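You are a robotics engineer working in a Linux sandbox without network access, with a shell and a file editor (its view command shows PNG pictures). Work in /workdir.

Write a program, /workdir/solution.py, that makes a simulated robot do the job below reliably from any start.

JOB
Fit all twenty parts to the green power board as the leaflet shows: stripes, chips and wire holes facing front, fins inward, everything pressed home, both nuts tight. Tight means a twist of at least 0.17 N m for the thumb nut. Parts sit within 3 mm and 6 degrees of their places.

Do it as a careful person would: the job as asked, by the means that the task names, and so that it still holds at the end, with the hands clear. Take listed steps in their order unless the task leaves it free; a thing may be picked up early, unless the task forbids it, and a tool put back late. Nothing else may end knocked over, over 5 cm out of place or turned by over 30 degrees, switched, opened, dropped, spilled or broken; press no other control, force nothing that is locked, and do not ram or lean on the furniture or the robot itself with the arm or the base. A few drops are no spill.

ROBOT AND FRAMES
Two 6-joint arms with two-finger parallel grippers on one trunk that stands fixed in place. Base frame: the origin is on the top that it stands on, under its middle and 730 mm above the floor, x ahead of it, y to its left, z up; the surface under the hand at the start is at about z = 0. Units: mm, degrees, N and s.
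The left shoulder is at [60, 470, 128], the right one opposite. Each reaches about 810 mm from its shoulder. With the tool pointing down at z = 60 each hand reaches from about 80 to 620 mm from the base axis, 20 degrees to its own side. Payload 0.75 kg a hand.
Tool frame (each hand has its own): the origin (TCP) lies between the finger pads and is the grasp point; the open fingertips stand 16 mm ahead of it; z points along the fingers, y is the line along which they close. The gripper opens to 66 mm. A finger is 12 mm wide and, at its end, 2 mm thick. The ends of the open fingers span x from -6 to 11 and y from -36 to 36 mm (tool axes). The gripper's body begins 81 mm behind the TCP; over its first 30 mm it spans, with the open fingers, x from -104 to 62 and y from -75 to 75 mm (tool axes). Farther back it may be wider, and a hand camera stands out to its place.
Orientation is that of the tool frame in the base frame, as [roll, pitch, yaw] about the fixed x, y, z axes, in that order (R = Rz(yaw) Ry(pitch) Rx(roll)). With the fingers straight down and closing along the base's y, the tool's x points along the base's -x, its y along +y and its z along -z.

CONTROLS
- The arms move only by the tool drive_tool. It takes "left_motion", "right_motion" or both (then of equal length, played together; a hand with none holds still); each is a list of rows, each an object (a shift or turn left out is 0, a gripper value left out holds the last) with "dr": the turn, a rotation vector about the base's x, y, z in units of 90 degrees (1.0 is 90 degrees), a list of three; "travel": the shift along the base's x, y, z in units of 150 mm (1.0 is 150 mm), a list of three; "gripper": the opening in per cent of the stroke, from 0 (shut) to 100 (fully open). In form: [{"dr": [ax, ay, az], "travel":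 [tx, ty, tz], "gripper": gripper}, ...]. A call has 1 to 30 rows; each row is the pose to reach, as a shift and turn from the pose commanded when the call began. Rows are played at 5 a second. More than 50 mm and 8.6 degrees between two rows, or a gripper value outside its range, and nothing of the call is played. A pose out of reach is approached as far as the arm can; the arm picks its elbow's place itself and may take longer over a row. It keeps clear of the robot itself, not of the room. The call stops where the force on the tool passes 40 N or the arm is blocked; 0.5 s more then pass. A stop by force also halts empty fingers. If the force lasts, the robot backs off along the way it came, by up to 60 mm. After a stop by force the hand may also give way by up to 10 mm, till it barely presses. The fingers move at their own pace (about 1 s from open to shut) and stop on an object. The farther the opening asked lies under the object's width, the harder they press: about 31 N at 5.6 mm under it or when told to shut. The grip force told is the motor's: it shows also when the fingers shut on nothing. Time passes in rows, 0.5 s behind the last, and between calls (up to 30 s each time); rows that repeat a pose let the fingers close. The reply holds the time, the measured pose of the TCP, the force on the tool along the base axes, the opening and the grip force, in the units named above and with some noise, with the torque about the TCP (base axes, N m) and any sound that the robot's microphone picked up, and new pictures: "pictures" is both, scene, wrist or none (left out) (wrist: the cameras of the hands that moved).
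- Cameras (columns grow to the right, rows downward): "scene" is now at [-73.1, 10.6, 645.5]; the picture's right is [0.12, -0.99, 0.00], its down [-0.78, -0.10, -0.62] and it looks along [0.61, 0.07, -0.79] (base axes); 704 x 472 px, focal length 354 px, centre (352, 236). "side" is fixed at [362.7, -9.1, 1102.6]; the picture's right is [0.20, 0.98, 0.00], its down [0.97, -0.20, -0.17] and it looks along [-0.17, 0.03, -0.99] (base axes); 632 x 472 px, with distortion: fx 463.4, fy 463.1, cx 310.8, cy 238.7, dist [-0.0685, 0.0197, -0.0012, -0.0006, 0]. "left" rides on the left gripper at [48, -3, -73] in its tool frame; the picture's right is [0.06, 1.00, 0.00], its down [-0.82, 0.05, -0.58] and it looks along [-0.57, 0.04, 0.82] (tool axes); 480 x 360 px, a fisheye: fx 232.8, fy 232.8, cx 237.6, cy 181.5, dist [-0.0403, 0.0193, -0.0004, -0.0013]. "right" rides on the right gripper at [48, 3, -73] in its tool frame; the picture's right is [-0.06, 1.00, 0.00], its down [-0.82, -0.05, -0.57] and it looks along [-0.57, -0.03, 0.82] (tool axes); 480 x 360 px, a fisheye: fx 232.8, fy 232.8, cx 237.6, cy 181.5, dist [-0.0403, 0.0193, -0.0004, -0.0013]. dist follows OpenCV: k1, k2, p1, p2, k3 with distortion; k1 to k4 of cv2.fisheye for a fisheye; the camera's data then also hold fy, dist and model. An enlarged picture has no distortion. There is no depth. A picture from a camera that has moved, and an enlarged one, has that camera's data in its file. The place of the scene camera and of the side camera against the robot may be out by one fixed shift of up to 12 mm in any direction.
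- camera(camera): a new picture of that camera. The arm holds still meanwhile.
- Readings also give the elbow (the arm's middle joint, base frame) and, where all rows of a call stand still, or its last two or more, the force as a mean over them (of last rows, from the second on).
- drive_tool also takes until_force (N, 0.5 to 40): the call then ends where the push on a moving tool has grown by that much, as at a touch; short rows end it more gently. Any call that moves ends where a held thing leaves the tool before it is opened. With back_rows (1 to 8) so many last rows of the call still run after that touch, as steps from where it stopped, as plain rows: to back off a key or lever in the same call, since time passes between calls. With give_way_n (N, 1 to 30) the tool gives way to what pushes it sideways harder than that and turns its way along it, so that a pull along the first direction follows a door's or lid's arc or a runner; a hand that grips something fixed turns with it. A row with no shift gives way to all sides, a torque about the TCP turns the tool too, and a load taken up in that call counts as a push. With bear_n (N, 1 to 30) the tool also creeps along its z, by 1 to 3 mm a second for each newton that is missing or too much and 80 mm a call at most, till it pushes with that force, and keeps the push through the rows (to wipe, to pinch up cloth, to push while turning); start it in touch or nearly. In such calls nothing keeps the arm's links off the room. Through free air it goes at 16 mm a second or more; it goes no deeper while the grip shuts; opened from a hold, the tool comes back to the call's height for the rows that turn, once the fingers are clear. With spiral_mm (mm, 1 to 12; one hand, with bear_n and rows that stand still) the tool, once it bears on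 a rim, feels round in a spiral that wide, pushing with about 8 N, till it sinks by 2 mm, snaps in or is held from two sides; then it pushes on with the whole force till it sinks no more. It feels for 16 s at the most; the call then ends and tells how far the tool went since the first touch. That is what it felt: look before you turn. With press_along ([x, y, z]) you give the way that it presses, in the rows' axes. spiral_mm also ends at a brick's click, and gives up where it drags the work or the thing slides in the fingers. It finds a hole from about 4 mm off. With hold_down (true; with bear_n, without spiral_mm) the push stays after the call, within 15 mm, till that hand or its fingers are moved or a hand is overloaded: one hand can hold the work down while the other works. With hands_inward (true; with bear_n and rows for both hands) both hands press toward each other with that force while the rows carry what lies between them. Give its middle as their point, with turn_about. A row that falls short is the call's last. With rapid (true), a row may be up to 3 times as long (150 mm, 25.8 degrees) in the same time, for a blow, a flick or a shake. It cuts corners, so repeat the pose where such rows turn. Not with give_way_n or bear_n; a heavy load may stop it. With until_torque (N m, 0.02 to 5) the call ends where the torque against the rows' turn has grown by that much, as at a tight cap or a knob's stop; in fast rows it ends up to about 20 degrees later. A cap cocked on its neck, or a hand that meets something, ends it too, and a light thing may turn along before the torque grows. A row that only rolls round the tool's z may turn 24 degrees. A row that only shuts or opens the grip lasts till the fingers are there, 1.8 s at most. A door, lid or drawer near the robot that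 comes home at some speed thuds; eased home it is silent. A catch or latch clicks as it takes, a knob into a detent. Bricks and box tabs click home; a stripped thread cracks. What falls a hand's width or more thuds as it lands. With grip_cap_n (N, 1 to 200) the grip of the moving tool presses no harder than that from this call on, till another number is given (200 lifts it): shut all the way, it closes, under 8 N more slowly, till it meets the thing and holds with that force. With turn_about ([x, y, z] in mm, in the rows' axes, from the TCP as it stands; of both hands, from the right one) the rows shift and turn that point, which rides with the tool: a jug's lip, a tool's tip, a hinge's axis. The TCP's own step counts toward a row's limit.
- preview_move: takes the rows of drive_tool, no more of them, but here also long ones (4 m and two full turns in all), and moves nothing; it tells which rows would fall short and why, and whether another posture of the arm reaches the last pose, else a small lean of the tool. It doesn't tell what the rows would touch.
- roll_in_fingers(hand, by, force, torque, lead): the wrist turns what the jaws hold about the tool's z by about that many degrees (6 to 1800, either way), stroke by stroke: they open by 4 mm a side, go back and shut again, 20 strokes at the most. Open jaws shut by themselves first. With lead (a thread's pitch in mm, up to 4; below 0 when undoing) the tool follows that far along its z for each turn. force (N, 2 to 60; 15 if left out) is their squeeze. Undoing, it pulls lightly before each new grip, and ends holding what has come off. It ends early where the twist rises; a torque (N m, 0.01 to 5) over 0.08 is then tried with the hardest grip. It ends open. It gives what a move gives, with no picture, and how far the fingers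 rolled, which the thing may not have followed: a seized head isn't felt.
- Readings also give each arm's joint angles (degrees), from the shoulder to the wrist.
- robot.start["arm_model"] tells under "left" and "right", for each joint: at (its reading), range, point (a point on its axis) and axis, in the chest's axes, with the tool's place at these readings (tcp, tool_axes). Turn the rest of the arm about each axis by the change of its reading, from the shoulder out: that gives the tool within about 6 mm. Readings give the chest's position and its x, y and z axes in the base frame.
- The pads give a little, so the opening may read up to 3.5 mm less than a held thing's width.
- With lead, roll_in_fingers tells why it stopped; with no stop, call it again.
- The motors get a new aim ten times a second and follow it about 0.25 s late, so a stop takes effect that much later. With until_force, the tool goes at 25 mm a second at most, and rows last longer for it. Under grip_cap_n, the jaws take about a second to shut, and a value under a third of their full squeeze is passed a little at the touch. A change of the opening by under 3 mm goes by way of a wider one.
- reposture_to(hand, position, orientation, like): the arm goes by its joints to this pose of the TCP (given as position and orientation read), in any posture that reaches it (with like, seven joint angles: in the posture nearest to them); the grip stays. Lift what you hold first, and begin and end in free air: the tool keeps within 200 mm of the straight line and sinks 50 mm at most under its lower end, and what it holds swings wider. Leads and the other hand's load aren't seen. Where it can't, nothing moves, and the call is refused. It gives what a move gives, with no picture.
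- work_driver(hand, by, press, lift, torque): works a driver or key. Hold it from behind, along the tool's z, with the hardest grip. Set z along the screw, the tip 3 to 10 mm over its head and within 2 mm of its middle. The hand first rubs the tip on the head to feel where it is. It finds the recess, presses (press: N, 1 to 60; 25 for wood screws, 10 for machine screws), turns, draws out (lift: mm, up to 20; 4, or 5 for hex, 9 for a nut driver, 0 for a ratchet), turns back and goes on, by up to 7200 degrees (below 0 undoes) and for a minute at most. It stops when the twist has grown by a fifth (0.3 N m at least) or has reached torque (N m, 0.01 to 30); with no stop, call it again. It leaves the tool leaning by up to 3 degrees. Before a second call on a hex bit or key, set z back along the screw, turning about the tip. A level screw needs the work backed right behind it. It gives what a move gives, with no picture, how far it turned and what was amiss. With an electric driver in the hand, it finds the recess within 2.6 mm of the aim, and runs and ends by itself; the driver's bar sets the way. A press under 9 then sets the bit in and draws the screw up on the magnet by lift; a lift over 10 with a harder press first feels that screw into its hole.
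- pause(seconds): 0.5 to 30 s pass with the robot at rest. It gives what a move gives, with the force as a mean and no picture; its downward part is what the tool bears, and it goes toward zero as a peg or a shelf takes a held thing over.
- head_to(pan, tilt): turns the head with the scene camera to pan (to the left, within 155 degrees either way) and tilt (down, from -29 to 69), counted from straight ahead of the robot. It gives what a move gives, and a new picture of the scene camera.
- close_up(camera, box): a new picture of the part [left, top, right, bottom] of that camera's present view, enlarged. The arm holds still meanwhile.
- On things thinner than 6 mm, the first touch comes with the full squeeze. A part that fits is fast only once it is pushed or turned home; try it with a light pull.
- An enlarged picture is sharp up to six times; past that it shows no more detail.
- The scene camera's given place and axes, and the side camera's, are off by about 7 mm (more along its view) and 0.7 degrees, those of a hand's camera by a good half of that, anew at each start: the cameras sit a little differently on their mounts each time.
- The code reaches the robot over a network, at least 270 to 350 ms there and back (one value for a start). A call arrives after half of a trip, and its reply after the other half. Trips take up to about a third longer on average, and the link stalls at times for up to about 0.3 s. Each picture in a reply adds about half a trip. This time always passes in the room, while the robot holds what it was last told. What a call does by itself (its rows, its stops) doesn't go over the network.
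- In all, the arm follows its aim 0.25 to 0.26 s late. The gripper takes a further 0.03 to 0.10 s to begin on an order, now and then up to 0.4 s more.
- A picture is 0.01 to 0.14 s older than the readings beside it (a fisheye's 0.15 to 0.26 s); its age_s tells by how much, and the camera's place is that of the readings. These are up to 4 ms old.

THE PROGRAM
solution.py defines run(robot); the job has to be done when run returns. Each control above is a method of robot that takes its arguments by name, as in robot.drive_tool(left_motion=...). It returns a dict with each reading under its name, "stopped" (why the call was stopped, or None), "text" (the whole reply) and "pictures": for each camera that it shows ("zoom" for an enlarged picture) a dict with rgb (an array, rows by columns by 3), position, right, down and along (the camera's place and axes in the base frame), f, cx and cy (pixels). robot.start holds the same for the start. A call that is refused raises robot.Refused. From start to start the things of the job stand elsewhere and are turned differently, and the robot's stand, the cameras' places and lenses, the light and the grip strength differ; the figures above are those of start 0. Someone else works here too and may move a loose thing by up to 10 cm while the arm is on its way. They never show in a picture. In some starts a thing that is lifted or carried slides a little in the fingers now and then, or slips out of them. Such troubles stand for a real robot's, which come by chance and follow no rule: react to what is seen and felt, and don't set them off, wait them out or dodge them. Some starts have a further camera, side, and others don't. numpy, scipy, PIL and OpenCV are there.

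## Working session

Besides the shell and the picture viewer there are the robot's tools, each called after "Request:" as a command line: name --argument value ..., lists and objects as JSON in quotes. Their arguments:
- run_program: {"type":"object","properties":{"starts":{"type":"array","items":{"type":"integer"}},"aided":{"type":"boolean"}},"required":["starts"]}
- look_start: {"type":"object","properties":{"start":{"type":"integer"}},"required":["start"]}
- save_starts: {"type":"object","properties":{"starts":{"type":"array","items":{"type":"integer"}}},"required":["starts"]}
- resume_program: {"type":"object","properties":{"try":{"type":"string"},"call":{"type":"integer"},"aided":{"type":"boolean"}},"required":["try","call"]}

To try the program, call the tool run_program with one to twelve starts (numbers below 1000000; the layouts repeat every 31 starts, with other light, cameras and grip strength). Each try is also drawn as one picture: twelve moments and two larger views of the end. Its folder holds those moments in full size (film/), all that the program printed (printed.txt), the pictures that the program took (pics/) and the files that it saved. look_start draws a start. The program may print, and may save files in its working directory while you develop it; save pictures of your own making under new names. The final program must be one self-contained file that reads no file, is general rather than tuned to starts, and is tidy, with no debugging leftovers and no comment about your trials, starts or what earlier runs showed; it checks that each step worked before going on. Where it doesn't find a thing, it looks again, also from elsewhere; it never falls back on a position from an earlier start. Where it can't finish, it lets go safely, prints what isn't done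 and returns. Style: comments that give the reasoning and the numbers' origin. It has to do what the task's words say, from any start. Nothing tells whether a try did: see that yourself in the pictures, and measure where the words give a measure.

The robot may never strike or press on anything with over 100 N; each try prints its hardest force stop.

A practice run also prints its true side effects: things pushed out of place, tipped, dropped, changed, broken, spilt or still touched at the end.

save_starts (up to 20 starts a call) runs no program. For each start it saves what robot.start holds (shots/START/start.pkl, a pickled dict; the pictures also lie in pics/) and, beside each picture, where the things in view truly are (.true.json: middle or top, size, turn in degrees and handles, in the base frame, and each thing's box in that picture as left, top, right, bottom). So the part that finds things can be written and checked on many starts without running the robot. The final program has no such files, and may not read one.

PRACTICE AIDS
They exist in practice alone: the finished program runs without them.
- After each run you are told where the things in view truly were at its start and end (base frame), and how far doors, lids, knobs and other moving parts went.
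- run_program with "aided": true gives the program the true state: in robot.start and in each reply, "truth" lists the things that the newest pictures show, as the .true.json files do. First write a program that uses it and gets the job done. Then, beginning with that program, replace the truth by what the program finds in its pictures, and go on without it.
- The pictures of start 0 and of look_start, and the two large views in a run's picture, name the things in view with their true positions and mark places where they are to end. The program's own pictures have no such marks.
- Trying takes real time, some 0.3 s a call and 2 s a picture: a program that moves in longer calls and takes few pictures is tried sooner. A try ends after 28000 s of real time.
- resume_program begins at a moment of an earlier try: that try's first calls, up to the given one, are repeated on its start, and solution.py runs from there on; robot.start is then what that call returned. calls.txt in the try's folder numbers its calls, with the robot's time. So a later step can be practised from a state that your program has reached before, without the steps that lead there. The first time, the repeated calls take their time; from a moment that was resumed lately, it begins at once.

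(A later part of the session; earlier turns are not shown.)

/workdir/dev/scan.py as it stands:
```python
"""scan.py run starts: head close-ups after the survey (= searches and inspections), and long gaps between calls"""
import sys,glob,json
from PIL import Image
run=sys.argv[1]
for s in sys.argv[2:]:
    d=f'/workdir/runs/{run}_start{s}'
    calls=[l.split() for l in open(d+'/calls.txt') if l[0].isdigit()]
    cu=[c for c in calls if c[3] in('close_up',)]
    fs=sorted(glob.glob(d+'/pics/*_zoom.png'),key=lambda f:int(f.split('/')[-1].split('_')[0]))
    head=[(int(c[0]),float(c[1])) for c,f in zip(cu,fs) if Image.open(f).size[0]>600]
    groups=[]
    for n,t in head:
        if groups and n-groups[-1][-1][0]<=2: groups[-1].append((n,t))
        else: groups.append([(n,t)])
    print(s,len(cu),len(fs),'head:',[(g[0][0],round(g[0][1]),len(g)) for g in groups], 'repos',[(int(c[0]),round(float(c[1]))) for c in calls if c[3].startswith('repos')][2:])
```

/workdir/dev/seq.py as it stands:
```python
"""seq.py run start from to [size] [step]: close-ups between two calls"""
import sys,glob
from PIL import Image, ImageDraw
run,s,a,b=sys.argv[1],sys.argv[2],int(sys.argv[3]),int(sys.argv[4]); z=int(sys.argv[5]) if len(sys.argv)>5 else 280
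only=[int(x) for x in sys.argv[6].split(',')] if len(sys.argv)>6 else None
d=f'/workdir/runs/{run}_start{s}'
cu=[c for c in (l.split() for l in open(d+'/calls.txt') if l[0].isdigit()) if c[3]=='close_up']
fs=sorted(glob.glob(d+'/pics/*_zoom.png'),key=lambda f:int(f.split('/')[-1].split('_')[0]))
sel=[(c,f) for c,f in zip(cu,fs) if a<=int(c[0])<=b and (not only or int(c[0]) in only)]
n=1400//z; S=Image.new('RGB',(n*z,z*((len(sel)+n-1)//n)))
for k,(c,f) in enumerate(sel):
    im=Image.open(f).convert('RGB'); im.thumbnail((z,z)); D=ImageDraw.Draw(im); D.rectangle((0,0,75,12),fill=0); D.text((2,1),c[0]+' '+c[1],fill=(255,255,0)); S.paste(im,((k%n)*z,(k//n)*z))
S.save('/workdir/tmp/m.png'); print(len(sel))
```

Request:
run_program --starts '[55,56,57,58,59,60,61,110,111,112,113,114]' --aided false

```text
start 55: the program ran to its end; ended at 1250 s after 762 calls; force stops 0; side effects: none; picture: runs/053_start55/film.png
truly, at the start (base frame, mm): transistor heat sink middle [321.0, 424.0, 32.0], turned -92.0 degrees; transistor heat sink middle [317.0, 293.0, 32.0], turned -92.0 degrees; cooling fan middle [386.0, 286.0, 39.0], turned -2.0 degrees; clamp bar middle [389.0, 407.0, 19.0], turned -92.0 degrees; film capacitor middle [261.0, 455.0, 24.0], turned -92.0 degrees; film capacitor middle [259.0, 386.0, 24.0], turned -92.0 degrees; large transformer middle [400.0, -234.0, 33.0], turned -85.0 degrees; small transformer middle [334.0, -361.0, 24.0], turned -85.0 degrees; ring choke middle [409.0, -321.0, 31.0], turned 5.0 degrees; relay middle [268.0, -364.0, 22.0], turned -85.0 degrees; thumb nut middle [257.0, 322.0, 22.0], turned -92.0 degrees; thumb nut middle [255.0, 262.0, 22.0], turned -92.0 degrees; striped capacitor middle [200.0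, 458.0, 34.0], turned -92.0 degrees; striped capacitor middle [198.0, 394.0, 34.0], turned -2.0 degrees; striped capacitor middle [196.0, 331.0, 34.0], turned 88.0 degrees; striped capacitor middle [194.0, 267.0, 34.0], turned -92.0 degrees
truly, at the end (base frame, mm): transistor heat sink middle [387.0, 80.0, 40.0], turned -90.0 degrees; transistor heat sink middle [334.0, 80.0, 40.0], turned 90.0 degrees; cooling fan middle [360.0, 145.0, 47.0], turned 90.0 degrees; clamp bar middle [360.0, 80.0, 68.0], turned -90.0 degrees; film capacitor middle [288.0, 120.0, 32.0], turned -90.0 degrees; film capacitor middle [288.0, 62.0, 32.0], turned -90.0 degrees; large transformer middle [372.0, -16.0, 41.0], turned -90.0 degrees; small transformer middle [298.0, 4.0, 32.0], turned -90.0 degrees; ring choke middle [384.0, -89.0, 39.0], turned 90.0 degrees; relay middle [338.0, -89.0, 30.0], turned -90.0 degrees; thumb nut middle [360.0, 110.0, 81.0], turned -159.0 degrees; thumb nut middle [360.0, 50.0, 81.0], turned -133.0 degrees; striped capacitor middle [240.0, 135.0, 42.0], turned -90.0 degrees; striped capacitor middle [240.0, 93.0, 42.0], turned -90.0 degrees; striped capacitor middle [240.0, 51.0, 42.0], turned -90.0 degrees; striped capacitor middle [241.0, 8.0, 42.0], turned -90.0 degrees
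All twenty parts are fitted.

start 56: the program ran to its end; ended at 1323 s after 777 calls; force stops 0; side effects: none; picture: runs/053_start56/film.png
truly, at the start (base frame, mm): transistor heat sink middle [377.0, 469.0, 32.0], turned -92.0 degrees; transistor heat sink middle [372.0, 338.0, 32.0], turned -92.0 degrees; cooling fan middle [441.0, 330.0, 39.0], turned -2.0 degrees; clamp bar middle [445.0, 451.0, 19.0], turned -92.0 degrees; film capacitor middle [317.0, 500.0, 24.0], turned -92.0 degrees; film capacitor middle [315.0, 431.0, 24.0], turned -92.0 degrees; large transformer middle [286.0, -201.0, 33.0], turned -56.0 degrees; small transformer middle [288.0, -345.0, 24.0], turned -56.0 degrees; ring choke middle [335.0, -274.0, 31.0], turned 34.0 degrees; relay middle [232.0, -379.0, 22.0], turned -56.0 degrees; thumb nut middle [312.0, 367.0, 22.0], turned -92.0 degrees; thumb nut middle [310.0, 307.0, 22.0], turned -92.0 degrees; striped capacitor middle [256.0, 504.0, 34.0], turned -92.0 degrees; striped capacitor middle [254.0, 440.0, 34.0], turned -2.0 degrees; striped capacitor middle [251.0, 377.0, 34.0], turned 88.0 degrees; striped capacitor middle [249.0, 313.0, 34.0], turned -92.0 degrees
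truly, at the end (base frame, mm): transistor heat sink middle [437.0, 130.0, 40.0], turned -90.0 degrees; transistor heat sink middle [383.0, 130.0, 40.0], turned 90.0 degrees; cooling fan middle [411.0, 195.0, 47.0], turned 90.0 degrees; clamp bar middle [411.0, 131.0, 68.0], turned -90.0 degrees; film capacitor middle [338.0, 170.0, 32.0], turned -90.0 degrees; film capacitor middle [338.0, 112.0, 32.0], turned -90.0 degrees; large transformer middle [422.0, 34.0, 41.0], turned -90.0 degrees; small transformer middle [348.0, 54.0, 32.0], turned -90.0 degrees; ring choke middle [434.0, -39.0, 39.0], turned 89.0 degrees; relay middle [388.0, -39.0, 30.0], turned -90.0 degrees; thumb nut middle [410.0, 160.0, 81.0], turned -107.0 degrees; thumb nut middle [410.0, 100.0, 81.0], turned -135.0 degrees; striped capacitor middle [290.0, 185.0, 42.0], turned -90.0 degrees; striped capacitor middle [290.0, 143.0, 42.0], turned -90.0 degrees; striped capacitor middle [290.0, 101.0, 42.0], turned -90.0 degrees; striped capacitor middle [291.0, 59.0, 43.0], turned -90.0 degrees
All twenty parts are fitted.

start 57: the program ran to its end; ended at 1611 s after 562 calls; force stops 0; side effects: none; picture: runs/053_start57/film.png
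truly, at the start (base frame, mm): transistor heat sink middle [323.0, 434.0, 32.0], turned -86.0 degrees; transistor heat sink middle [332.0, 303.0, 32.0], turned -86.0 degrees; cooling fan middle [402.0, 303.0, 39.0], turned 4.0 degrees; clamp bar middle [393.0, 423.0, 19.0], turned -86.0 degrees; film capacitor middle [260.0, 458.0, 24.0], turned -86.0 degrees; film capacitor middle [265.0, 389.0, 24.0], turned -86.0 degrees; large transformer middle [376.0, -249.0, 33.0], turned -79.0 degrees; small transformer middle [323.0, -382.0, 24.0], turned -79.0 degrees; ring choke middle [393.0, -335.0, 31.0], turned 11.0 degrees; relay middle [258.0, -392.0, 22.0], turned -79.0 degrees; thumb nut middle [270.0, 325.0, 22.0], turned -86.0 degrees; thumb nut middle [274.0, 265.0, 22.0], turned -86.0 degrees; striped capacitor middle [199.0, 455.0, 34.0], turned -86.0 degrees; striped capacitor middle [204.0, 391.0, 34.0], turned 4.0 degrees; striped capacitor middle [208.0, 328.0, 34.0], turned 94.0 degrees; striped capacitor middle [213.0, 264.0, 34.0], turned -86.0 degrees
truly, at the end (base frame, mm): transistor heat sink middle [323.0, 434.0, 32.0], turned -86.0 degrees; transistor heat sink middle [332.0, 303.0, 32.0], turned -86.0 degrees; cooling fan middle [402.0, 303.0, 39.0], turned 4.0 degrees; clamp bar middle [393.0, 423.0, 19.0], turned -86.0 degrees; film capacitor middle [338.0, 120.0, 32.0], turned -90.0 degrees; film capacitor middle [338.0, 62.0, 32.0], turned -90.0 degrees; large transformer middle [366.0, -157.0, 33.0], turned 101.0 degrees; small transformer middle [348.0, 4.0, 32.0], turned -89.0 degrees; ring choke middle [434.0, -89.0, 39.0], turned 89.0 degrees; relay middle [388.0, -89.0, 30.0], turned -90.0 degrees; thumb nut middle [270.0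, 325.0, 22.0], turned -86.0 degrees; thumb nut middle [274.0, 265.0, 22.0], turned -86.0 degrees; striped capacitor middle [199.0, 455.0, 34.0], turned -86.0 degrees; striped capacitor middle [204.0, 391.0, 34.0], turned 4.0 degrees; striped capacitor middle [208.0, 328.0, 34.0], turned 94.0 degrees; striped capacitor middle [213.0, 264.0, 34.0], turned -86.0 degrees
Stopped: large transformer: no grip reaches it
Not fitted: large transformer, fan, rear heat sink, front heat sink, clamp bar, right thumb nut, left thumb nut, striped capacitor 1, striped capacitor 2, striped capacitor 3, striped capacitor 4, red card, blue card

start 58: the program ran to its end; ended at 1461 s after 926 calls; force stops 0; side effects: none; picture: runs/053_start58/film.png
truly, at the start (base frame, mm): transistor heat sink middle [311.0, 430.0, 32.0], turned -93.0 degrees; transistor heat sink middle [304.0, 299.0, 32.0], turned -93.0 degrees; cooling fan middle [373.0, 290.0, 39.0], turned -3.0 degrees; clamp bar middle [379.0, 411.0, 19.0], turned -93.0 degrees; film capacitor middle [252.0, 462.0, 24.0], turned -93.0 degrees; film capacitor middle [248.0, 393.0, 24.0], turned -93.0 degrees; large transformer middle [346.0, -281.0, 33.0], turned -79.0 degrees; small transformer middle [292.0, -414.0, 24.0], turned -79.0 degrees; ring choke middle [362.0, -367.0, 31.0], turned 11.0 degrees; relay middle [226.0, -423.0, 22.0], turned -79.0 degrees; thumb nut middle [245.0, 329.0, 22.0], turned -93.0 degrees; thumb nut middle [242.0, 269.0, 22.0], turned -93.0 degrees; striped capacitor middle [191.0, 467.0, 34.0], turned -93.0 degrees; striped capacitor middle [188.0, 403.0, 34.0], turned -3.0 degrees; striped capacitor middle [184.0, 340.0, 34.0], turned 87.0 degrees;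 striped capacitor middle [181.0, 276.0, 34.0], turned -93.0 degrees
truly, at the end (base frame, mm): transistor heat sink middle [387.0, 80.0, 40.0], turned -90.0 degrees; transistor heat sink middle [334.0, 80.0, 40.0], turned 90.0 degrees; cooling fan middle [360.0, 145.0, 47.0], turned 90.0 degrees; clamp bar middle [360.0, 80.0, 68.0], turned -90.0 degrees; film capacitor middle [288.0, 120.0, 32.0], turned -90.0 degrees; film capacitor middle [288.0, 62.0, 32.0], turned -90.0 degrees; large transformer middle [372.0, -16.0, 41.0], turned -90.0 degrees; small transformer middle [298.0, 4.0, 32.0], turned -90.0 degrees; ring choke middle [384.0, -89.0, 39.0], turned 90.0 degrees; relay middle [338.0, -89.0, 30.0], turned -90.0 degrees; thumb nut middle [360.0, 110.0, 81.0], turned -106.0 degrees; thumb nut middle [360.0, 50.0, 81.0], turned -101.0 degrees; striped capacitor middle [240.0, 135.0, 42.0], turned -90.0 degrees; striped capacitor middle [240.0, 93.0, 42.0], turned -90.0 degrees; striped capacitor middle [240.0, 51.0, 42.0], turned -90.0 degrees; striped capacitor middle [240.0, 9.0, 42.0], turned -90.0 degrees
All twenty parts are fitted.

start 59: the program ran to its end; ended at 1466 s after 919 calls; force stops 0; side effects: none; picture: runs/053_start59/film.png
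truly, at the start (base frame, mm): transistor heat sink middle [326.0, 444.0, 32.0], turned -85.0 degrees; transistor heat sink middle [337.0, 313.0, 32.0], turned -85.0 degrees; cooling fan middle [406.0, 314.0, 39.0], turned 5.0 degrees; clamp bar middle [396.0, 434.0, 19.0], turned -85.0 degrees; film capacitor middle [263.0, 468.0, 24.0], turned -85.0 degrees; film capacitor middle [269.0, 399.0, 24.0], turned -85.0 degrees; large transformer middle [414.0, -222.0, 33.0], turned -90.0 degrees; small transformer middle [336.0, -342.0, 24.0], turned -90.0 degrees; ring choke middle [414.0, -310.0, 31.0], turned 0.0 degrees; relay middle [270.0, -339.0, 22.0], turned -90.0 degrees; thumb nut middle [274.0, 335.0, 22.0], turned -85.0 degrees; thumb nut middle [279.0, 275.0, 22.0], turned -85.0 degrees; striped capacitor middle [202.0, 464.0, 34.0], turned -85.0 degrees; striped capacitor middle [207.0, 400.0, 34.0], turned 5.0 degrees; striped capacitor middle [213.0, 337.0, 34.0], turned 95.0 degrees; striped capacitor middle [218.0, 273.0, 34.0], turned -85.0 degrees
truly, at the end (base frame, mm): transistor heat sink middle [437.0, 130.0, 40.0], turned -90.0 degrees; transistor heat sink middle [384.0, 130.0, 40.0], turned 90.0 degrees; cooling fan middle [410.0, 194.0, 47.0], turned 90.0 degrees; clamp bar middle [411.0, 130.0, 68.0], turned -90.0 degrees; film capacitor middle [338.0, 170.0, 32.0], turned -90.0 degrees; film capacitor middle [338.0, 112.0, 32.0], turned -90.0 degrees; large transformer middle [422.0, 34.0, 41.0], turned -90.0 degrees; small transformer middle [348.0, 54.0, 32.0], turned -91.0 degrees; ring choke middle [434.0, -39.0, 39.0], turned 90.0 degrees; relay middle [388.0, -39.0, 30.0], turned -90.0 degrees; thumb nut middle [410.0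, 160.0, 81.0], turned -112.0 degrees; thumb nut middle [410.0, 100.0, 81.0], turned -137.0 degrees; striped capacitor middle [290.0, 185.0, 42.0], turned -90.0 degrees; striped capacitor middle [290.0, 143.0, 42.0], turned -90.0 degrees; striped capacitor middle [290.0, 101.0, 42.0], turned -90.0 degrees; striped capacitor middle [290.0, 59.0, 42.0], turned -90.0 degrees
All twenty parts are fitted.

start 60: the program ran to its end; ended at 1299 s after 756 calls; force stops 0; side effects: none; picture: runs/053_start60/film.png
truly, at the start (base frame, mm): transistor heat sink middle [350.0, 412.0, 32.0], turned -83.0 degrees; transistor heat sink middle [365.0, 282.0, 32.0], turned -83.0 degrees; cooling fan middle [435.0, 285.0, 39.0], turned 7.0 degrees; clamp bar middle [420.0, 405.0, 19.0], turned -83.0 degrees; film capacitor middle [286.0, 434.0, 24.0], turned -83.0 degrees; film capacitor middle [294.0, 365.0, 24.0], turned -83.0 degrees; large transformer middle [445.0, -308.0, 33.0], turned -103.0 degrees; small transformer middle [342.0, -408.0, 24.0], turned -103.0 degrees; ring choke middle [425.0, -394.0, 31.0], turned -13.0 degrees; relay middle [278.0, -390.0, 22.0], turned -103.0 degrees; thumb nut middle [302.0, 301.0, 22.0], turned -83.0 degrees; thumb nut middle [309.0, 242.0, 22.0], turned -83.0 degrees; striped capacitor middle [225.0, 427.0, 34.0], turned -83.0 degrees; striped capacitor middle [233.0, 364.0, 34.0], turned 7.0 degrees; striped capacitor middle [240.0, 301.0, 34.0], turned 97.0 degrees; striped capacitor middle [248.0, 238.0, 34.0], turned -83.0 degrees
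truly, at the end (base frame, mm): transistor heat sink middle [436.0, 80.0, 40.0], turned -90.0 degrees; transistor heat sink middle [383.0, 80.0, 40.0], turned 90.0 degrees; cooling fan middle [409.0, 145.0, 47.0], turned 90.0 degrees; clamp bar middle [411.0, 79.0, 68.0], turned -90.0 degrees; film capacitor middle [338.0, 120.0, 32.0], turned -90.0 degrees; film capacitor middle [338.0, 62.0, 32.0], turned -90.0 degrees; large transformer middle [422.0, -16.0, 41.0], turned -90.0 degrees; small transformer middle [348.0, 4.0, 32.0], turned -90.0 degrees; ring choke middle [434.0, -89.0, 39.0], turned 90.0 degrees; relay middle [388.0, -89.0, 30.0], turned -90.0 degrees; thumb nut middle [410.0, 110.0, 81.0], turned -159.0 degrees; thumb nut middle [410.0, 50.0, 81.0], turned -145.0 degrees; striped capacitor middle [290.0, 135.0, 42.0], turned -90.0 degrees; striped capacitor middle [291.0, 93.0, 42.0], turned -90.0 degrees; striped capacitor middle [291.0, 51.0, 42.0], turned -90.0 degrees; striped capacitor middle [290.0, 9.0, 43.0], turned -90.0 degrees
All twenty parts are fitted.

start 61: the program ran to its end; ended at 1306 s after 764 calls; force stops 0; side effects: none; picture: runs/053_start61/film.png
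truly, at the start (base frame, mm): transistor heat sink middle [344.0, 454.0, 32.0], turned -91.0 degrees; transistor heat sink middle [342.0, 323.0, 32.0], turned -91.0 degrees; cooling fan middle [411.0, 317.0, 39.0], turned -1.0 degrees; clamp bar middle [413.0, 438.0, 19.0], turned -91.0 degrees; film capacitor middle [284.0, 484.0, 24.0], turned -91.0 degrees; film capacitor middle [283.0, 415.0, 24.0], turned -91.0 degrees; large transformer middle [326.0, -233.0, 33.0], turned -111.0 degrees; small transformer middle [210.0, -317.0, 24.0], turned -111.0 degrees; ring choke middle [294.0, -315.0, 31.0], turned -21.0 degrees; relay middle [149.0, -290.0, 22.0], turned -111.0 degrees; thumb nut middle [282.0, 350.0, 22.0], turned -91.0 degrees; thumb nut middle [281.0, 290.0, 22.0], turned -91.0 degrees; striped capacitor middle [223.0, 486.0, 34.0], turned -91.0 degrees; striped capacitor middle [222.0, 422.0, 34.0], turned -1.0 degrees; striped capacitor middle [221.0, 358.0, 34.0], turned 89.0 degrees; striped capacitor middle [220.0, 295.0, 34.0], turned -91.0 degrees
truly, at the end (base frame, mm): transistor heat sink middle [436.0, 130.0, 40.0], turned -90.0 degrees; transistor heat sink middle [384.0, 130.0, 40.0], turned 90.0 degrees; cooling fan middle [409.0, 195.0, 47.0], turned 90.0 degrees; clamp bar middle [411.0, 129.0, 68.0], turned -90.0 degrees; film capacitor middle [338.0, 170.0, 32.0], turned -90.0 degrees; film capacitor middle [338.0, 112.0, 32.0], turned -90.0 degrees; large transformer middle [422.0, 34.0, 41.0], turned -90.0 degrees; small transformer middle [348.0, 54.0, 32.0], turned -90.0 degrees; ring choke middle [434.0, -39.0, 39.0], turned 90.0 degrees; relay middle [388.0, -39.0, 30.0], turned -90.0 degrees; thumb nut middle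 [410.0, 160.0, 81.0], turned -158.0 degrees; thumb nut middle [410.0, 100.0, 81.0], turned 175.0 degrees; striped capacitor middle [290.0, 185.0, 42.0], turned -90.0 degrees; striped capacitor middle [290.0, 143.0, 42.0], turned -90.0 degrees; striped capacitor middle [290.0, 101.0, 42.0], turned -90.0 degrees; striped capacitor middle [290.0, 59.0, 42.0], turned -90.0 degrees
All twenty parts are fitted.

start 110: the program ran to its end; ended at 1380 s after 834 calls; force stops 0; side effects: none; picture: runs/053_start110/film.png
truly, at the start (base frame, mm): transistor heat sink middle [338.0, 404.0, 32.0], turned -101.0 degrees; transistor heat sink middle [314.0, 275.0, 32.0], turned -101.0 degrees; cooling fan middle [381.0, 257.0, 39.0], turned -11.0 degrees; clamp bar middle [403.0, 376.0, 19.0], turned -101.0 degrees; film capacitor middle [284.0, 444.0, 24.0], turned -101.0 degrees; film capacitor middle [271.0, 376.0, 24.0], turned -101.0 degrees; large transformer middle [293.0, -237.0, 33.0], turned -87.0 degrees; small transformer middle [221.0, -361.0, 24.0], turned -87.0 degrees; ring choke middle [297.0, -325.0, 31.0], turned 3.0 degrees; relay middle [155.0, -361.0, 22.0], turned -87.0 degrees; thumb nut middle [259.0, 313.0, 22.0], turned -101.0 degrees; thumb nut middle [248.0, 254.0, 22.0], turned -101.0 degrees; striped capacitor middle [224.0, 456.0, 34.0], turned -101.0 degrees; striped capacitor middle [212.0, 394.0, 34.0], turned -11.0 degrees; striped capacitor middle [201.0, 331.0, 34.0], turned 79.0 degrees; striped capacitor middle [189.0, 268.0, 34.0], turned -101.0 degrees
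truly, at the end (base frame, mm): transistor heat sink middle [387.0, 80.0, 40.0], turned -90.0 degrees; transistor heat sink middle [334.0, 80.0, 40.0], turned 90.0 degrees; cooling fan middle [360.0, 145.0, 47.0], turned 90.0 degrees; clamp bar middle [360.0, 80.0, 68.0], turned -90.0 degrees; film capacitor middle [288.0, 120.0, 32.0], turned -90.0 degrees; film capacitor middle [288.0, 62.0, 32.0], turned -90.0 degrees; large transformer middle [372.0, -16.0, 41.0], turned -90.0 degrees; small transformer middle [298.0, 4.0, 32.0], turned -90.0 degrees; ring choke middle [384.0, -89.0, 39.0], turned 90.0 degrees; relay middle [338.0, -89.0, 30.0], turned -90.0 degrees; thumb nut middle [360.0, 110.0, 81.0], turned -143.0 degrees; thumb nut middle [360.0, 50.0, 81.0], turned -139.0 degrees; striped capacitor middle [240.0, 135.0, 42.0], turned -90.0 degrees; striped capacitor middle [240.0, 93.0, 42.0], turned -90.0 degrees; striped capacitor middle [240.0, 51.0, 42.0], turned -90.0 degrees; striped capacitor middle [240.0, 9.0, 42.0], turned -90.0 degrees
All twenty parts are fitted.

start 111: the program ran to its end; ended at 1302 s after 772 calls; force stops 0; side effects: none; picture: runs/053_start111/film.png
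truly, at the start (base frame, mm): transistor heat sink middle [340.0, 470.0, 32.0], turned -81.0 degrees; transistor heat sink middle [359.0, 341.0, 32.0], turned -81.0 degrees; cooling fan middle [429.0, 346.0, 39.0], turned 9.0 degrees; clamp bar middle [411.0, 465.0, 19.0], turned -81.0 degrees; film capacitor middle [276.0, 490.0, 24.0], turned -81.0 degrees; film capacitor middle [286.0, 422.0, 24.0], turned -81.0 degrees; large transformer middle [420.0, -245.0, 33.0], turned -93.0 degrees; small transformer middle [337.0, -362.0, 24.0], turned -93.0 degrees; ring choke middle [416.0, -333.0, 31.0], turned -3.0 degrees; relay middle [271.0, -356.0, 22.0], turned -93.0 degrees; thumb nut middle [296.0, 358.0, 22.0], turned -81.0 degrees; thumb nut middle [305.0, 299.0, 22.0], turned -81.0 degrees; striped capacitor middle [215.0, 482.0, 34.0], turned -81.0 degrees; striped capacitor middle [224.0, 419.0, 34.0], turned 9.0 degrees; striped capacitor middle [234.0, 356.0, 34.0], turned 99.0 degrees; striped capacitor middle [244.0, 293.0, 34.0], turned -81.0 degrees
truly, at the end (base frame, mm): transistor heat sink middle [436.0, 130.0, 40.0], turned -90.0 degrees; transistor heat sink middle [383.0, 130.0, 40.0], turned 90.0 degrees; cooling fan middle [410.0, 195.0, 47.0], turned 90.0 degrees; clamp bar middle [410.0, 130.0, 68.0], turned -90.0 degrees; film capacitor middle [338.0, 170.0, 32.0], turned -90.0 degrees; film capacitor middle [338.0, 112.0, 32.0], turned -90.0 degrees; large transformer middle [422.0, 34.0, 41.0], turned -90.0 degrees; small transformer middle [348.0, 54.0, 32.0], turned -90.0 degrees; ring choke middle [434.0, -39.0, 39.0], turned 90.0 degrees; relay middle [388.0, -39.0, 30.0], turned -90.0 degrees; thumb nut middle [410.0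, 160.0, 81.0], turned -158.0 degrees; thumb nut middle [410.0, 100.0, 81.0], turned -153.0 degrees; striped capacitor middle [290.0, 185.0, 42.0], turned -90.0 degrees; striped capacitor middle [291.0, 143.0, 42.0], turned -90.0 degrees; striped capacitor middle [291.0, 101.0, 42.0], turned -90.0 degrees; striped capacitor middle [290.0, 59.0, 42.0], turned -90.0 degrees
All twenty parts are fitted.

start 112: the program ran to its end; ended at 1366 s after 819 calls; force stops 0; side effects: none; picture: runs/053_start112/film.png
truly, at the start (base frame, mm): transistor heat sink middle [318.0, 415.0, 32.0], turned -95.0 degrees; transistor heat sink middle [305.0, 284.0, 32.0], turned -95.0 degrees; cooling fan middle [374.0, 272.0, 39.0], turned -5.0 degrees; clamp bar middle [385.0, 393.0, 19.0], turned -95.0 degrees; film capacitor middle [260.0, 449.0, 24.0], turned -95.0 degrees; film capacitor middle [254.0, 380.0, 24.0], turned -95.0 degrees; large transformer middle [342.0, -265.0, 33.0], turned -71.0 degrees; small transformer middle [307.0, -404.0, 24.0], turned -71.0 degrees; ring choke middle [370.0, -348.0, 31.0], turned 19.0 degrees; relay middle [243.0, -422.0, 22.0], turned -71.0 degrees; thumb nut middle [248.0, 316.0, 22.0], turned -95.0 degrees; thumb nut middle [242.0, 257.0, 22.0], turned -95.0 degrees; striped capacitor middle [199.0, 456.0, 34.0], turned -95.0 degrees; striped capacitor middle [193.0, 393.0, 34.0], turned -5.0 degrees; striped capacitor middle [187.0, 329.0, 34.0], turned 85.0 degrees; striped capacitor middle [181.0, 266.0, 34.0], turned -95.0 degrees
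truly, at the end (base frame, mm): transistor heat sink middle [386.0, 80.0, 40.0], turned -90.0 degrees; transistor heat sink middle [333.0, 80.0, 40.0], turned 90.0 degrees; cooling fan middle [360.0, 145.0, 47.0], turned 90.0 degrees; clamp bar middle [360.0, 80.0, 68.0], turned -90.0 degrees; film capacitor middle [288.0, 120.0, 32.0], turned -90.0 degrees; film capacitor middle [288.0, 62.0, 32.0], turned -90.0 degrees; large transformer middle [372.0, -16.0, 41.0], turned -90.0 degrees; small transformer middle [298.0, 4.0, 32.0], turned -90.0 degrees; ring choke middle [384.0, -89.0, 39.0], turned 90.0 degrees; relay middle [338.0, -89.0, 30.0], turned -90.0 degrees; thumb nut middle [360.0, 110.0, 81.0], turned -113.0 degrees; thumb nut middle [360.0, 50.0, 81.0], turned -125.0 degrees; striped capacitor middle [240.0, 135.0, 42.0], turned -90.0 degrees; striped capacitor middle [240.0, 93.0, 42.0], turned -90.0 degrees; striped capacitor middle [240.0, 50.0, 42.0], turned -90.0 degrees; striped capacitor middle [240.0, 9.0, 42.0], turned -90.0 degrees
All twenty parts are fitted.

start 113: the program ran to its end; ended at 1437 s after 848 calls; force stops 0; side effects: none; picture: runs/053_start113/film.png
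truly, at the start (base frame, mm): transistor heat sink middle [321.0, 436.0, 32.0], turned -88.0 degrees; transistor heat sink middle [325.0, 305.0, 32.0], turned -88.0 degrees; cooling fan middle [394.0, 302.0, 39.0], turned 2.0 degrees; clamp bar middle [391.0, 423.0, 19.0], turned -88.0 degrees; film capacitor middle [260.0, 463.0, 24.0], turned -88.0 degrees; film capacitor middle [262.0, 394.0, 24.0], turned -88.0 degrees; large transformer middle [418.0, -290.0, 33.0], turned -95.0 degrees; small transformer middle [331.0, -404.0, 24.0], turned -95.0 degrees; ring choke middle [411.0, -378.0, 31.0], turned -5.0 degrees; relay middle [266.0, -395.0, 22.0], turned -95.0 degrees; thumb nut middle [264.0, 330.0, 22.0], turned -88.0 degrees; thumb nut middle [266.0, 270.0, 22.0], turned -88.0 degrees; striped capacitor middle [198.0, 462.0, 34.0], turned -88.0 degrees; striped capacitor middle [200.0, 399.0, 34.0], turned 2.0 degrees; striped capacitor middle [202.0, 335.0, 34.0], turned 92.0 degrees; striped capacitor middle [204.0, 271.0, 34.0], turned -88.0 degrees
truly, at the end (base frame, mm): transistor heat sink middle [386.0, 80.0, 40.0], turned -90.0 degrees; transistor heat sink middle [333.0, 80.0, 40.0], turned 90.0 degrees; cooling fan middle [360.0, 144.0, 47.0], turned 90.0 degrees; clamp bar middle [360.0, 79.0, 68.0], turned -90.0 degrees; film capacitor middle [288.0, 120.0, 32.0], turned -90.0 degrees; film capacitor middle [288.0, 62.0, 32.0], turned -90.0 degrees; large transformer middle [372.0, -16.0, 41.0], turned -90.0 degrees; small transformer middle [298.0, 4.0, 32.0], turned -90.0 degrees; ring choke middle [384.0, -89.0, 39.0], turned 90.0 degrees; relay middle [338.0, -89.0, 30.0], turned -90.0 degrees; thumb nut middle [360.0, 110.0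, 81.0], turned -142.0 degrees; thumb nut middle [360.0, 50.0, 81.0], turned -162.0 degrees; striped capacitor middle [240.0, 135.0, 42.0], turned -90.0 degrees; striped capacitor middle [239.0, 94.0, 42.0], turned -90.0 degrees; striped capacitor middle [240.0, 51.0, 42.0], turned -90.0 degrees; striped capacitor middle [240.0, 9.0, 42.0], turned -90.0 degrees
All twenty parts are fitted.

start 114: the program ran to its end; ended at 1346 s after 757 calls; force stops 0; side effects: none; picture: runs/053_start114/film.png
truly, at the start (base frame, mm): transistor heat sink middle [364.0, 466.0, 32.0], turned -90.0 degrees; transistor heat sink middle [365.0, 335.0, 32.0], turned -90.0 degrees; cooling fan middle [434.0, 330.0, 39.0], turned 0.0 degrees; clamp bar middle [433.0, 451.0, 19.0], turned -90.0 degrees; film capacitor middle [303.0, 495.0, 24.0], turned -90.0 degrees; film capacitor middle [304.0, 426.0, 24.0], turned -90.0 degrees; large transformer middle [321.0, -200.0, 33.0], turned -64.0 degrees; small transformer middle [304.0, -343.0, 24.0], turned -64.0 degrees; ring choke middle [360.0, -279.0, 31.0], turned 26.0 degrees; relay middle [243.0, -369.0, 22.0], turned -64.0 degrees; thumb nut middle [304.0, 362.0, 22.0], turned -90.0 degrees; thumb nut middle [304.0, 302.0, 22.0], turned -90.0 degrees; striped capacitor middle [242.0, 496.0, 34.0], turned -90.0 degrees; striped capacitor middle [242.0, 432.0, 34.0], turned 0.0 degrees; striped capacitor middle [243.0, 369.0, 34.0], turned 90.0 degrees; striped capacitor middle [243.0, 305.0, 34.0], turned -90.0 degrees
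truly, at the end (base frame, mm): transistor heat sink middle [436.0, 130.0, 40.0], turned -90.0 degrees; transistor heat sink middle [384.0, 130.0, 40.0], turned 90.0 degrees; cooling fan middle [409.0, 194.0, 47.0], turned 90.0 degrees; clamp bar middle [410.0, 130.0, 68.0], turned -90.0 degrees; film capacitor middle [338.0, 170.0, 32.0], turned -90.0 degrees; film capacitor middle [338.0, 112.0, 32.0], turned -90.0 degrees; large transformer middle [422.0, 34.0, 41.0], turned -90.0 degrees; small transformer middle [348.0, 54.0, 32.0], turned -90.0 degrees; ring choke middle [434.0, -39.0, 39.0], turned 90.0 degrees; relay middle [388.0, -39.0, 30.0], turned -90.0 degrees; thumb nut middle [410.0, 160.0, 81.0], turned -115.0 degrees; thumb nut middle [410.0, 100.0, 81.0], turned -137.0 degrees; striped capacitor middle [291.0, 184.0, 42.0], turned -90.0 degrees; striped capacitor middle [290.0, 143.0, 42.0], turned -90.0 degrees; striped capacitor middle [291.0, 101.0, 42.0], turned -90.0 degrees; striped capacitor middle [290.0, 59.0, 42.0], turned -90.0 degrees
All twenty parts are fitted.
```

```bash
cd /workdir && python dev/scan.py 053 55 56 57 58 59 60 61 110 111 112 113 114 | sed 's/ repos.*//' | cut -c1-230; python dev/seq.py 053 57 225 285 233
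```

```text
55 208 208 head: [(14, 16, 11), (762, 1250, 1)]
56 209 209 head: [(14, 15, 11), (777, 1323, 1)]
57 337 337 head: [(14, 15, 11), (255, 423, 13), (284, 533, 13), (343, 820, 13), (363, 899, 13), (380, 957, 13), (400, 1030, 13), (420, 1101, 13), (440, 1170, 13), (460, 1238, 13), (483, 1328, 13), (503, 1397, 13), (523, 1470, 13),
58 243 243 head: [(14, 17, 11), (248, 380, 20), (926, 1461, 1)]
59 218 218 head: [(14, 14, 11), (919, 1465, 1)]
60 208 208 head: [(14, 18, 11), (756, 1298, 1)]
61 229 229 head: [(14, 14, 11), (392, 614, 16), (498, 809, 1), (764, 1306, 1)]
110 246 246 head: [(14, 14, 11), (43, 50, 14), (424, 622, 12), (475, 704, 1), (832, 1380, 1)]
111 209 209 head: [(14, 15, 11), (772, 1301, 1)]
112 225 225 head: [(14, 14, 11), (377, 601, 12), (426, 675, 1), (819, 1365, 1)]
113 237 237 head: [(14, 14, 11), (344, 533, 14), (413, 672, 1), (848, 1437, 1)]
114 209 209 head: [(14, 16, 11), (757, 1346, 1)]
33
```

View /workdir/tmp/m.png

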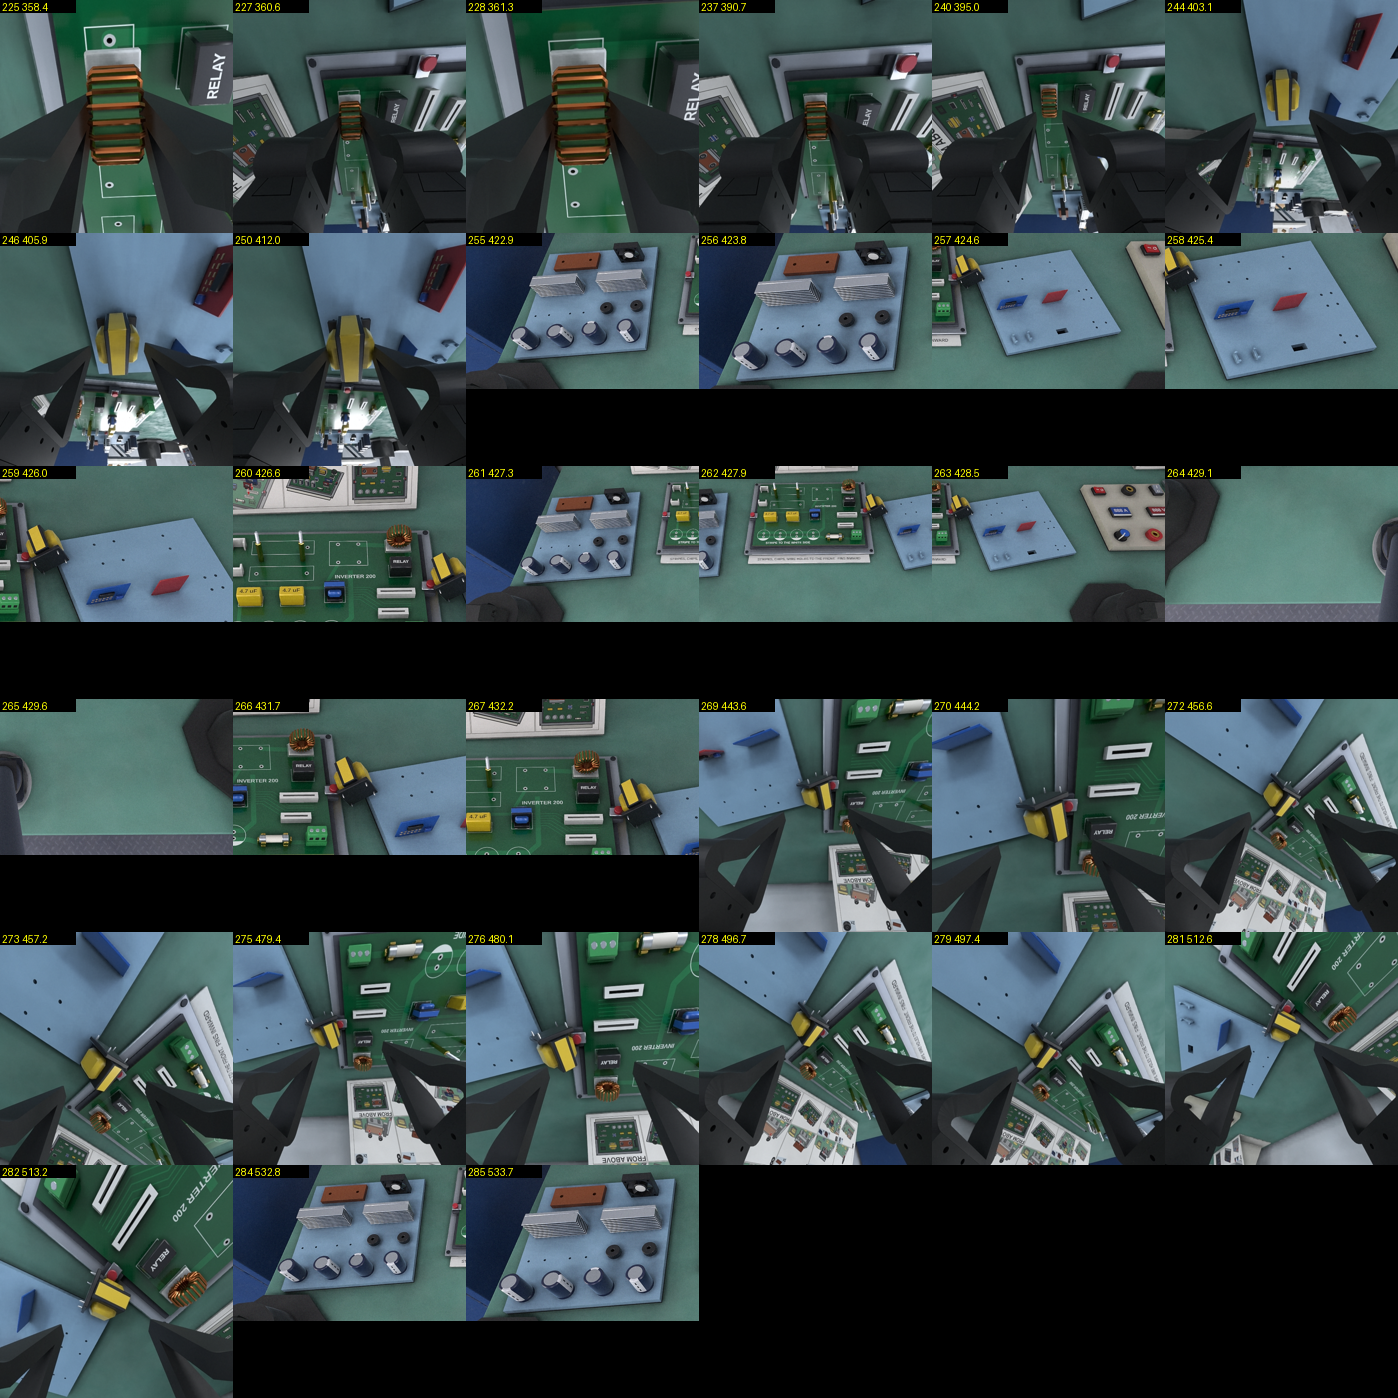

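```bash
cd /workdir && sed -n 1,68p src/c_models.py | grep -v '^$' | cut -c1-150
```

```text
# ------------------------------------------------------------------------------------------------
# The kit. Sizes were measured from enlarged pictures taken from several sides. The board's frame
# lies in the middle of its top face, x to the back and y to the left. A part's frame lies in the
# middle of the face that it stands on, and is parallel to the board's once the part is fitted.
# ------------------------------------------------------------------------------------------------
GREEN, FOAM, TABLE, SHADE = (43, 96, 66), (105, 140, 168), (76, 120, 109), (62, 75, 82)
WHITE, BLACK, HOLE, STEEL = (195, 208, 207), (33, 38, 43), (12, 12, 14), (138, 155, 164)
YELLOW, BLUE, NAVY, RED = (175, 163, 58), (33, 77, 147), (38, 54, 78), (150, 42, 48)
LIME, BROWN, BRASS, COPPER = (54, 142, 80), (118, 73, 52), (120, 100, 25), (125, 80, 48)
JIG = (105, 112, 125)
# Where the pins of each kind of part stand, and so its holes in the board.
PINS = {'relay': [(6, 11), (-6, 11), (0, -11)], 'film': [(0, -13.5), (0, 13.5)], 'striped': [(-5, 0), (5, 0)],
        'small': list(itertools.product((-10, 10), (-8, 8))), 'large': list(itertools.product((-17, 17), (-15, 15))),
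        'choke': [(0, -12), (0, 12)], 'sink': [(0, -36), (0, 36)]}
def pins(kind):
    return [turned([(1, 0), (1, -5), (0.4, -6)], STEEL, traced=False, sides=12).moved(pose(x, y)) for x, y in PINS[kind]]
def relay():
    """The strokes of the word RELAY on its top tell which way up and round it is."""
    height = 22
    word = [[(-2.2, 10.1), (2.1, 10.1), (2, 7.4), (0, 7.4), (-0.2, 10.1)], [(-0.2, 8.4), (-2.2, 7.1)],
            [(2.1, 2.4), (2.1, 5.2), (-2.1, 5.2), (-2.1, 2.3)], [(0, 5.2), (0, 2.6)], [(2.2, 0.7), (-2.1, 0.7), (-2.1, -1.8)],
            [(-2.2, -2.8), (2.2, -4.6), (-2.2, -6.4)], [(-1, -3.4), (-1, -5.8)],
            [(2.2, -7), (-0.3, -8.7), (2.2, -10.3)], [(-0.3, -8.7), (-2.2, -8.7)]]
    strokes = [Solid(np.vstack([arc(0.6, height + z, sides=8) + (*end, 0) for end in ends for z in (0, 0.01)]), WHITE, False)
               for line in word for ends in zip(line, line[1:])]
    return [box(10, 15, (0, height), BLACK, 1), *pins('relay'), *strokes]
def film_capacitor():
    return [box(7.5, 16, (0, 25), YELLOW, 1), *pins('film')]
def large_transformer():
    """Foot, core, the tape round the core, and the winding."""
    return [box(22, 21.5, (0, 5), BLACK, 0.6), box(10.7, 27.1, (4.9, 43.85), BLACK, 1), box(7, 27.1, (4, 44.05), YELLOW, 0.2),
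            box(20.7, 17.9, (8.8, 38.9), YELLOW, 5), *pins('large')]
def small_transformer():
    return [box(12.45, 10.7, (0, 4.9), BLACK, 0.6), box(6.1, 13.7, (5, 24.85), BLACK, 1), box(3.75, 13.5, (3, 25.05), BLUE, 0.2),
            box(11.7, 8.9, (8.8, 19.85), BLUE, 2.5), *pins('small')]
def choke():
    """22 turns of wire on an upright ring."""
    loop = [(18, 7), (16.1, 8.9), (8.9, 8.9), (7, 7)]
    wire = Solid([(x, j * 0.6, k * z) for x, z in loop for j in (-1, 1) for k in (-1, 1)], COPPER)
    ring = [wire.moved(pose(yaw=8.1 + k * 360 / 22)) for k in range(22)]
    ring.append(turned([(16.3, -7.5), (16.3, 7.5)], (60, 115, 75), traced=False))
    return [box(10.9, 18, (0, 3.9), WHITE, 0.6), *[s.moved(pose(0, 0, 21.9, pitch=90)) for s in ring], *pins('choke')]
def striped_capacitor():
    """The stripe faces -x and runs over the rim of the top."""
    r, h, bevel, half_angle = 15, 44.5, 1.2, 27.5
    stripe, angles = [(r + 0.1, 3), (r + 0.1, h - bevel), (r - bevel + 0.1, h + 0.05)], (180 - half_angle, 180 + half_angle)
    return [turned([(r, 0), (r, h - bevel), (r - bevel, h)], NAVY),
            turned(stripe, WHITE, start=angles[0], end=angles[1], sides=8),
            flat(np.vstack([arc(*stripe[-1], *angles, 8), [(-1, 0, h + 0.05)]]), WHITE),
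            disc(0, 0, h + 0.06, 11, (170, 174, 184), 2), *pins('striped')]
```

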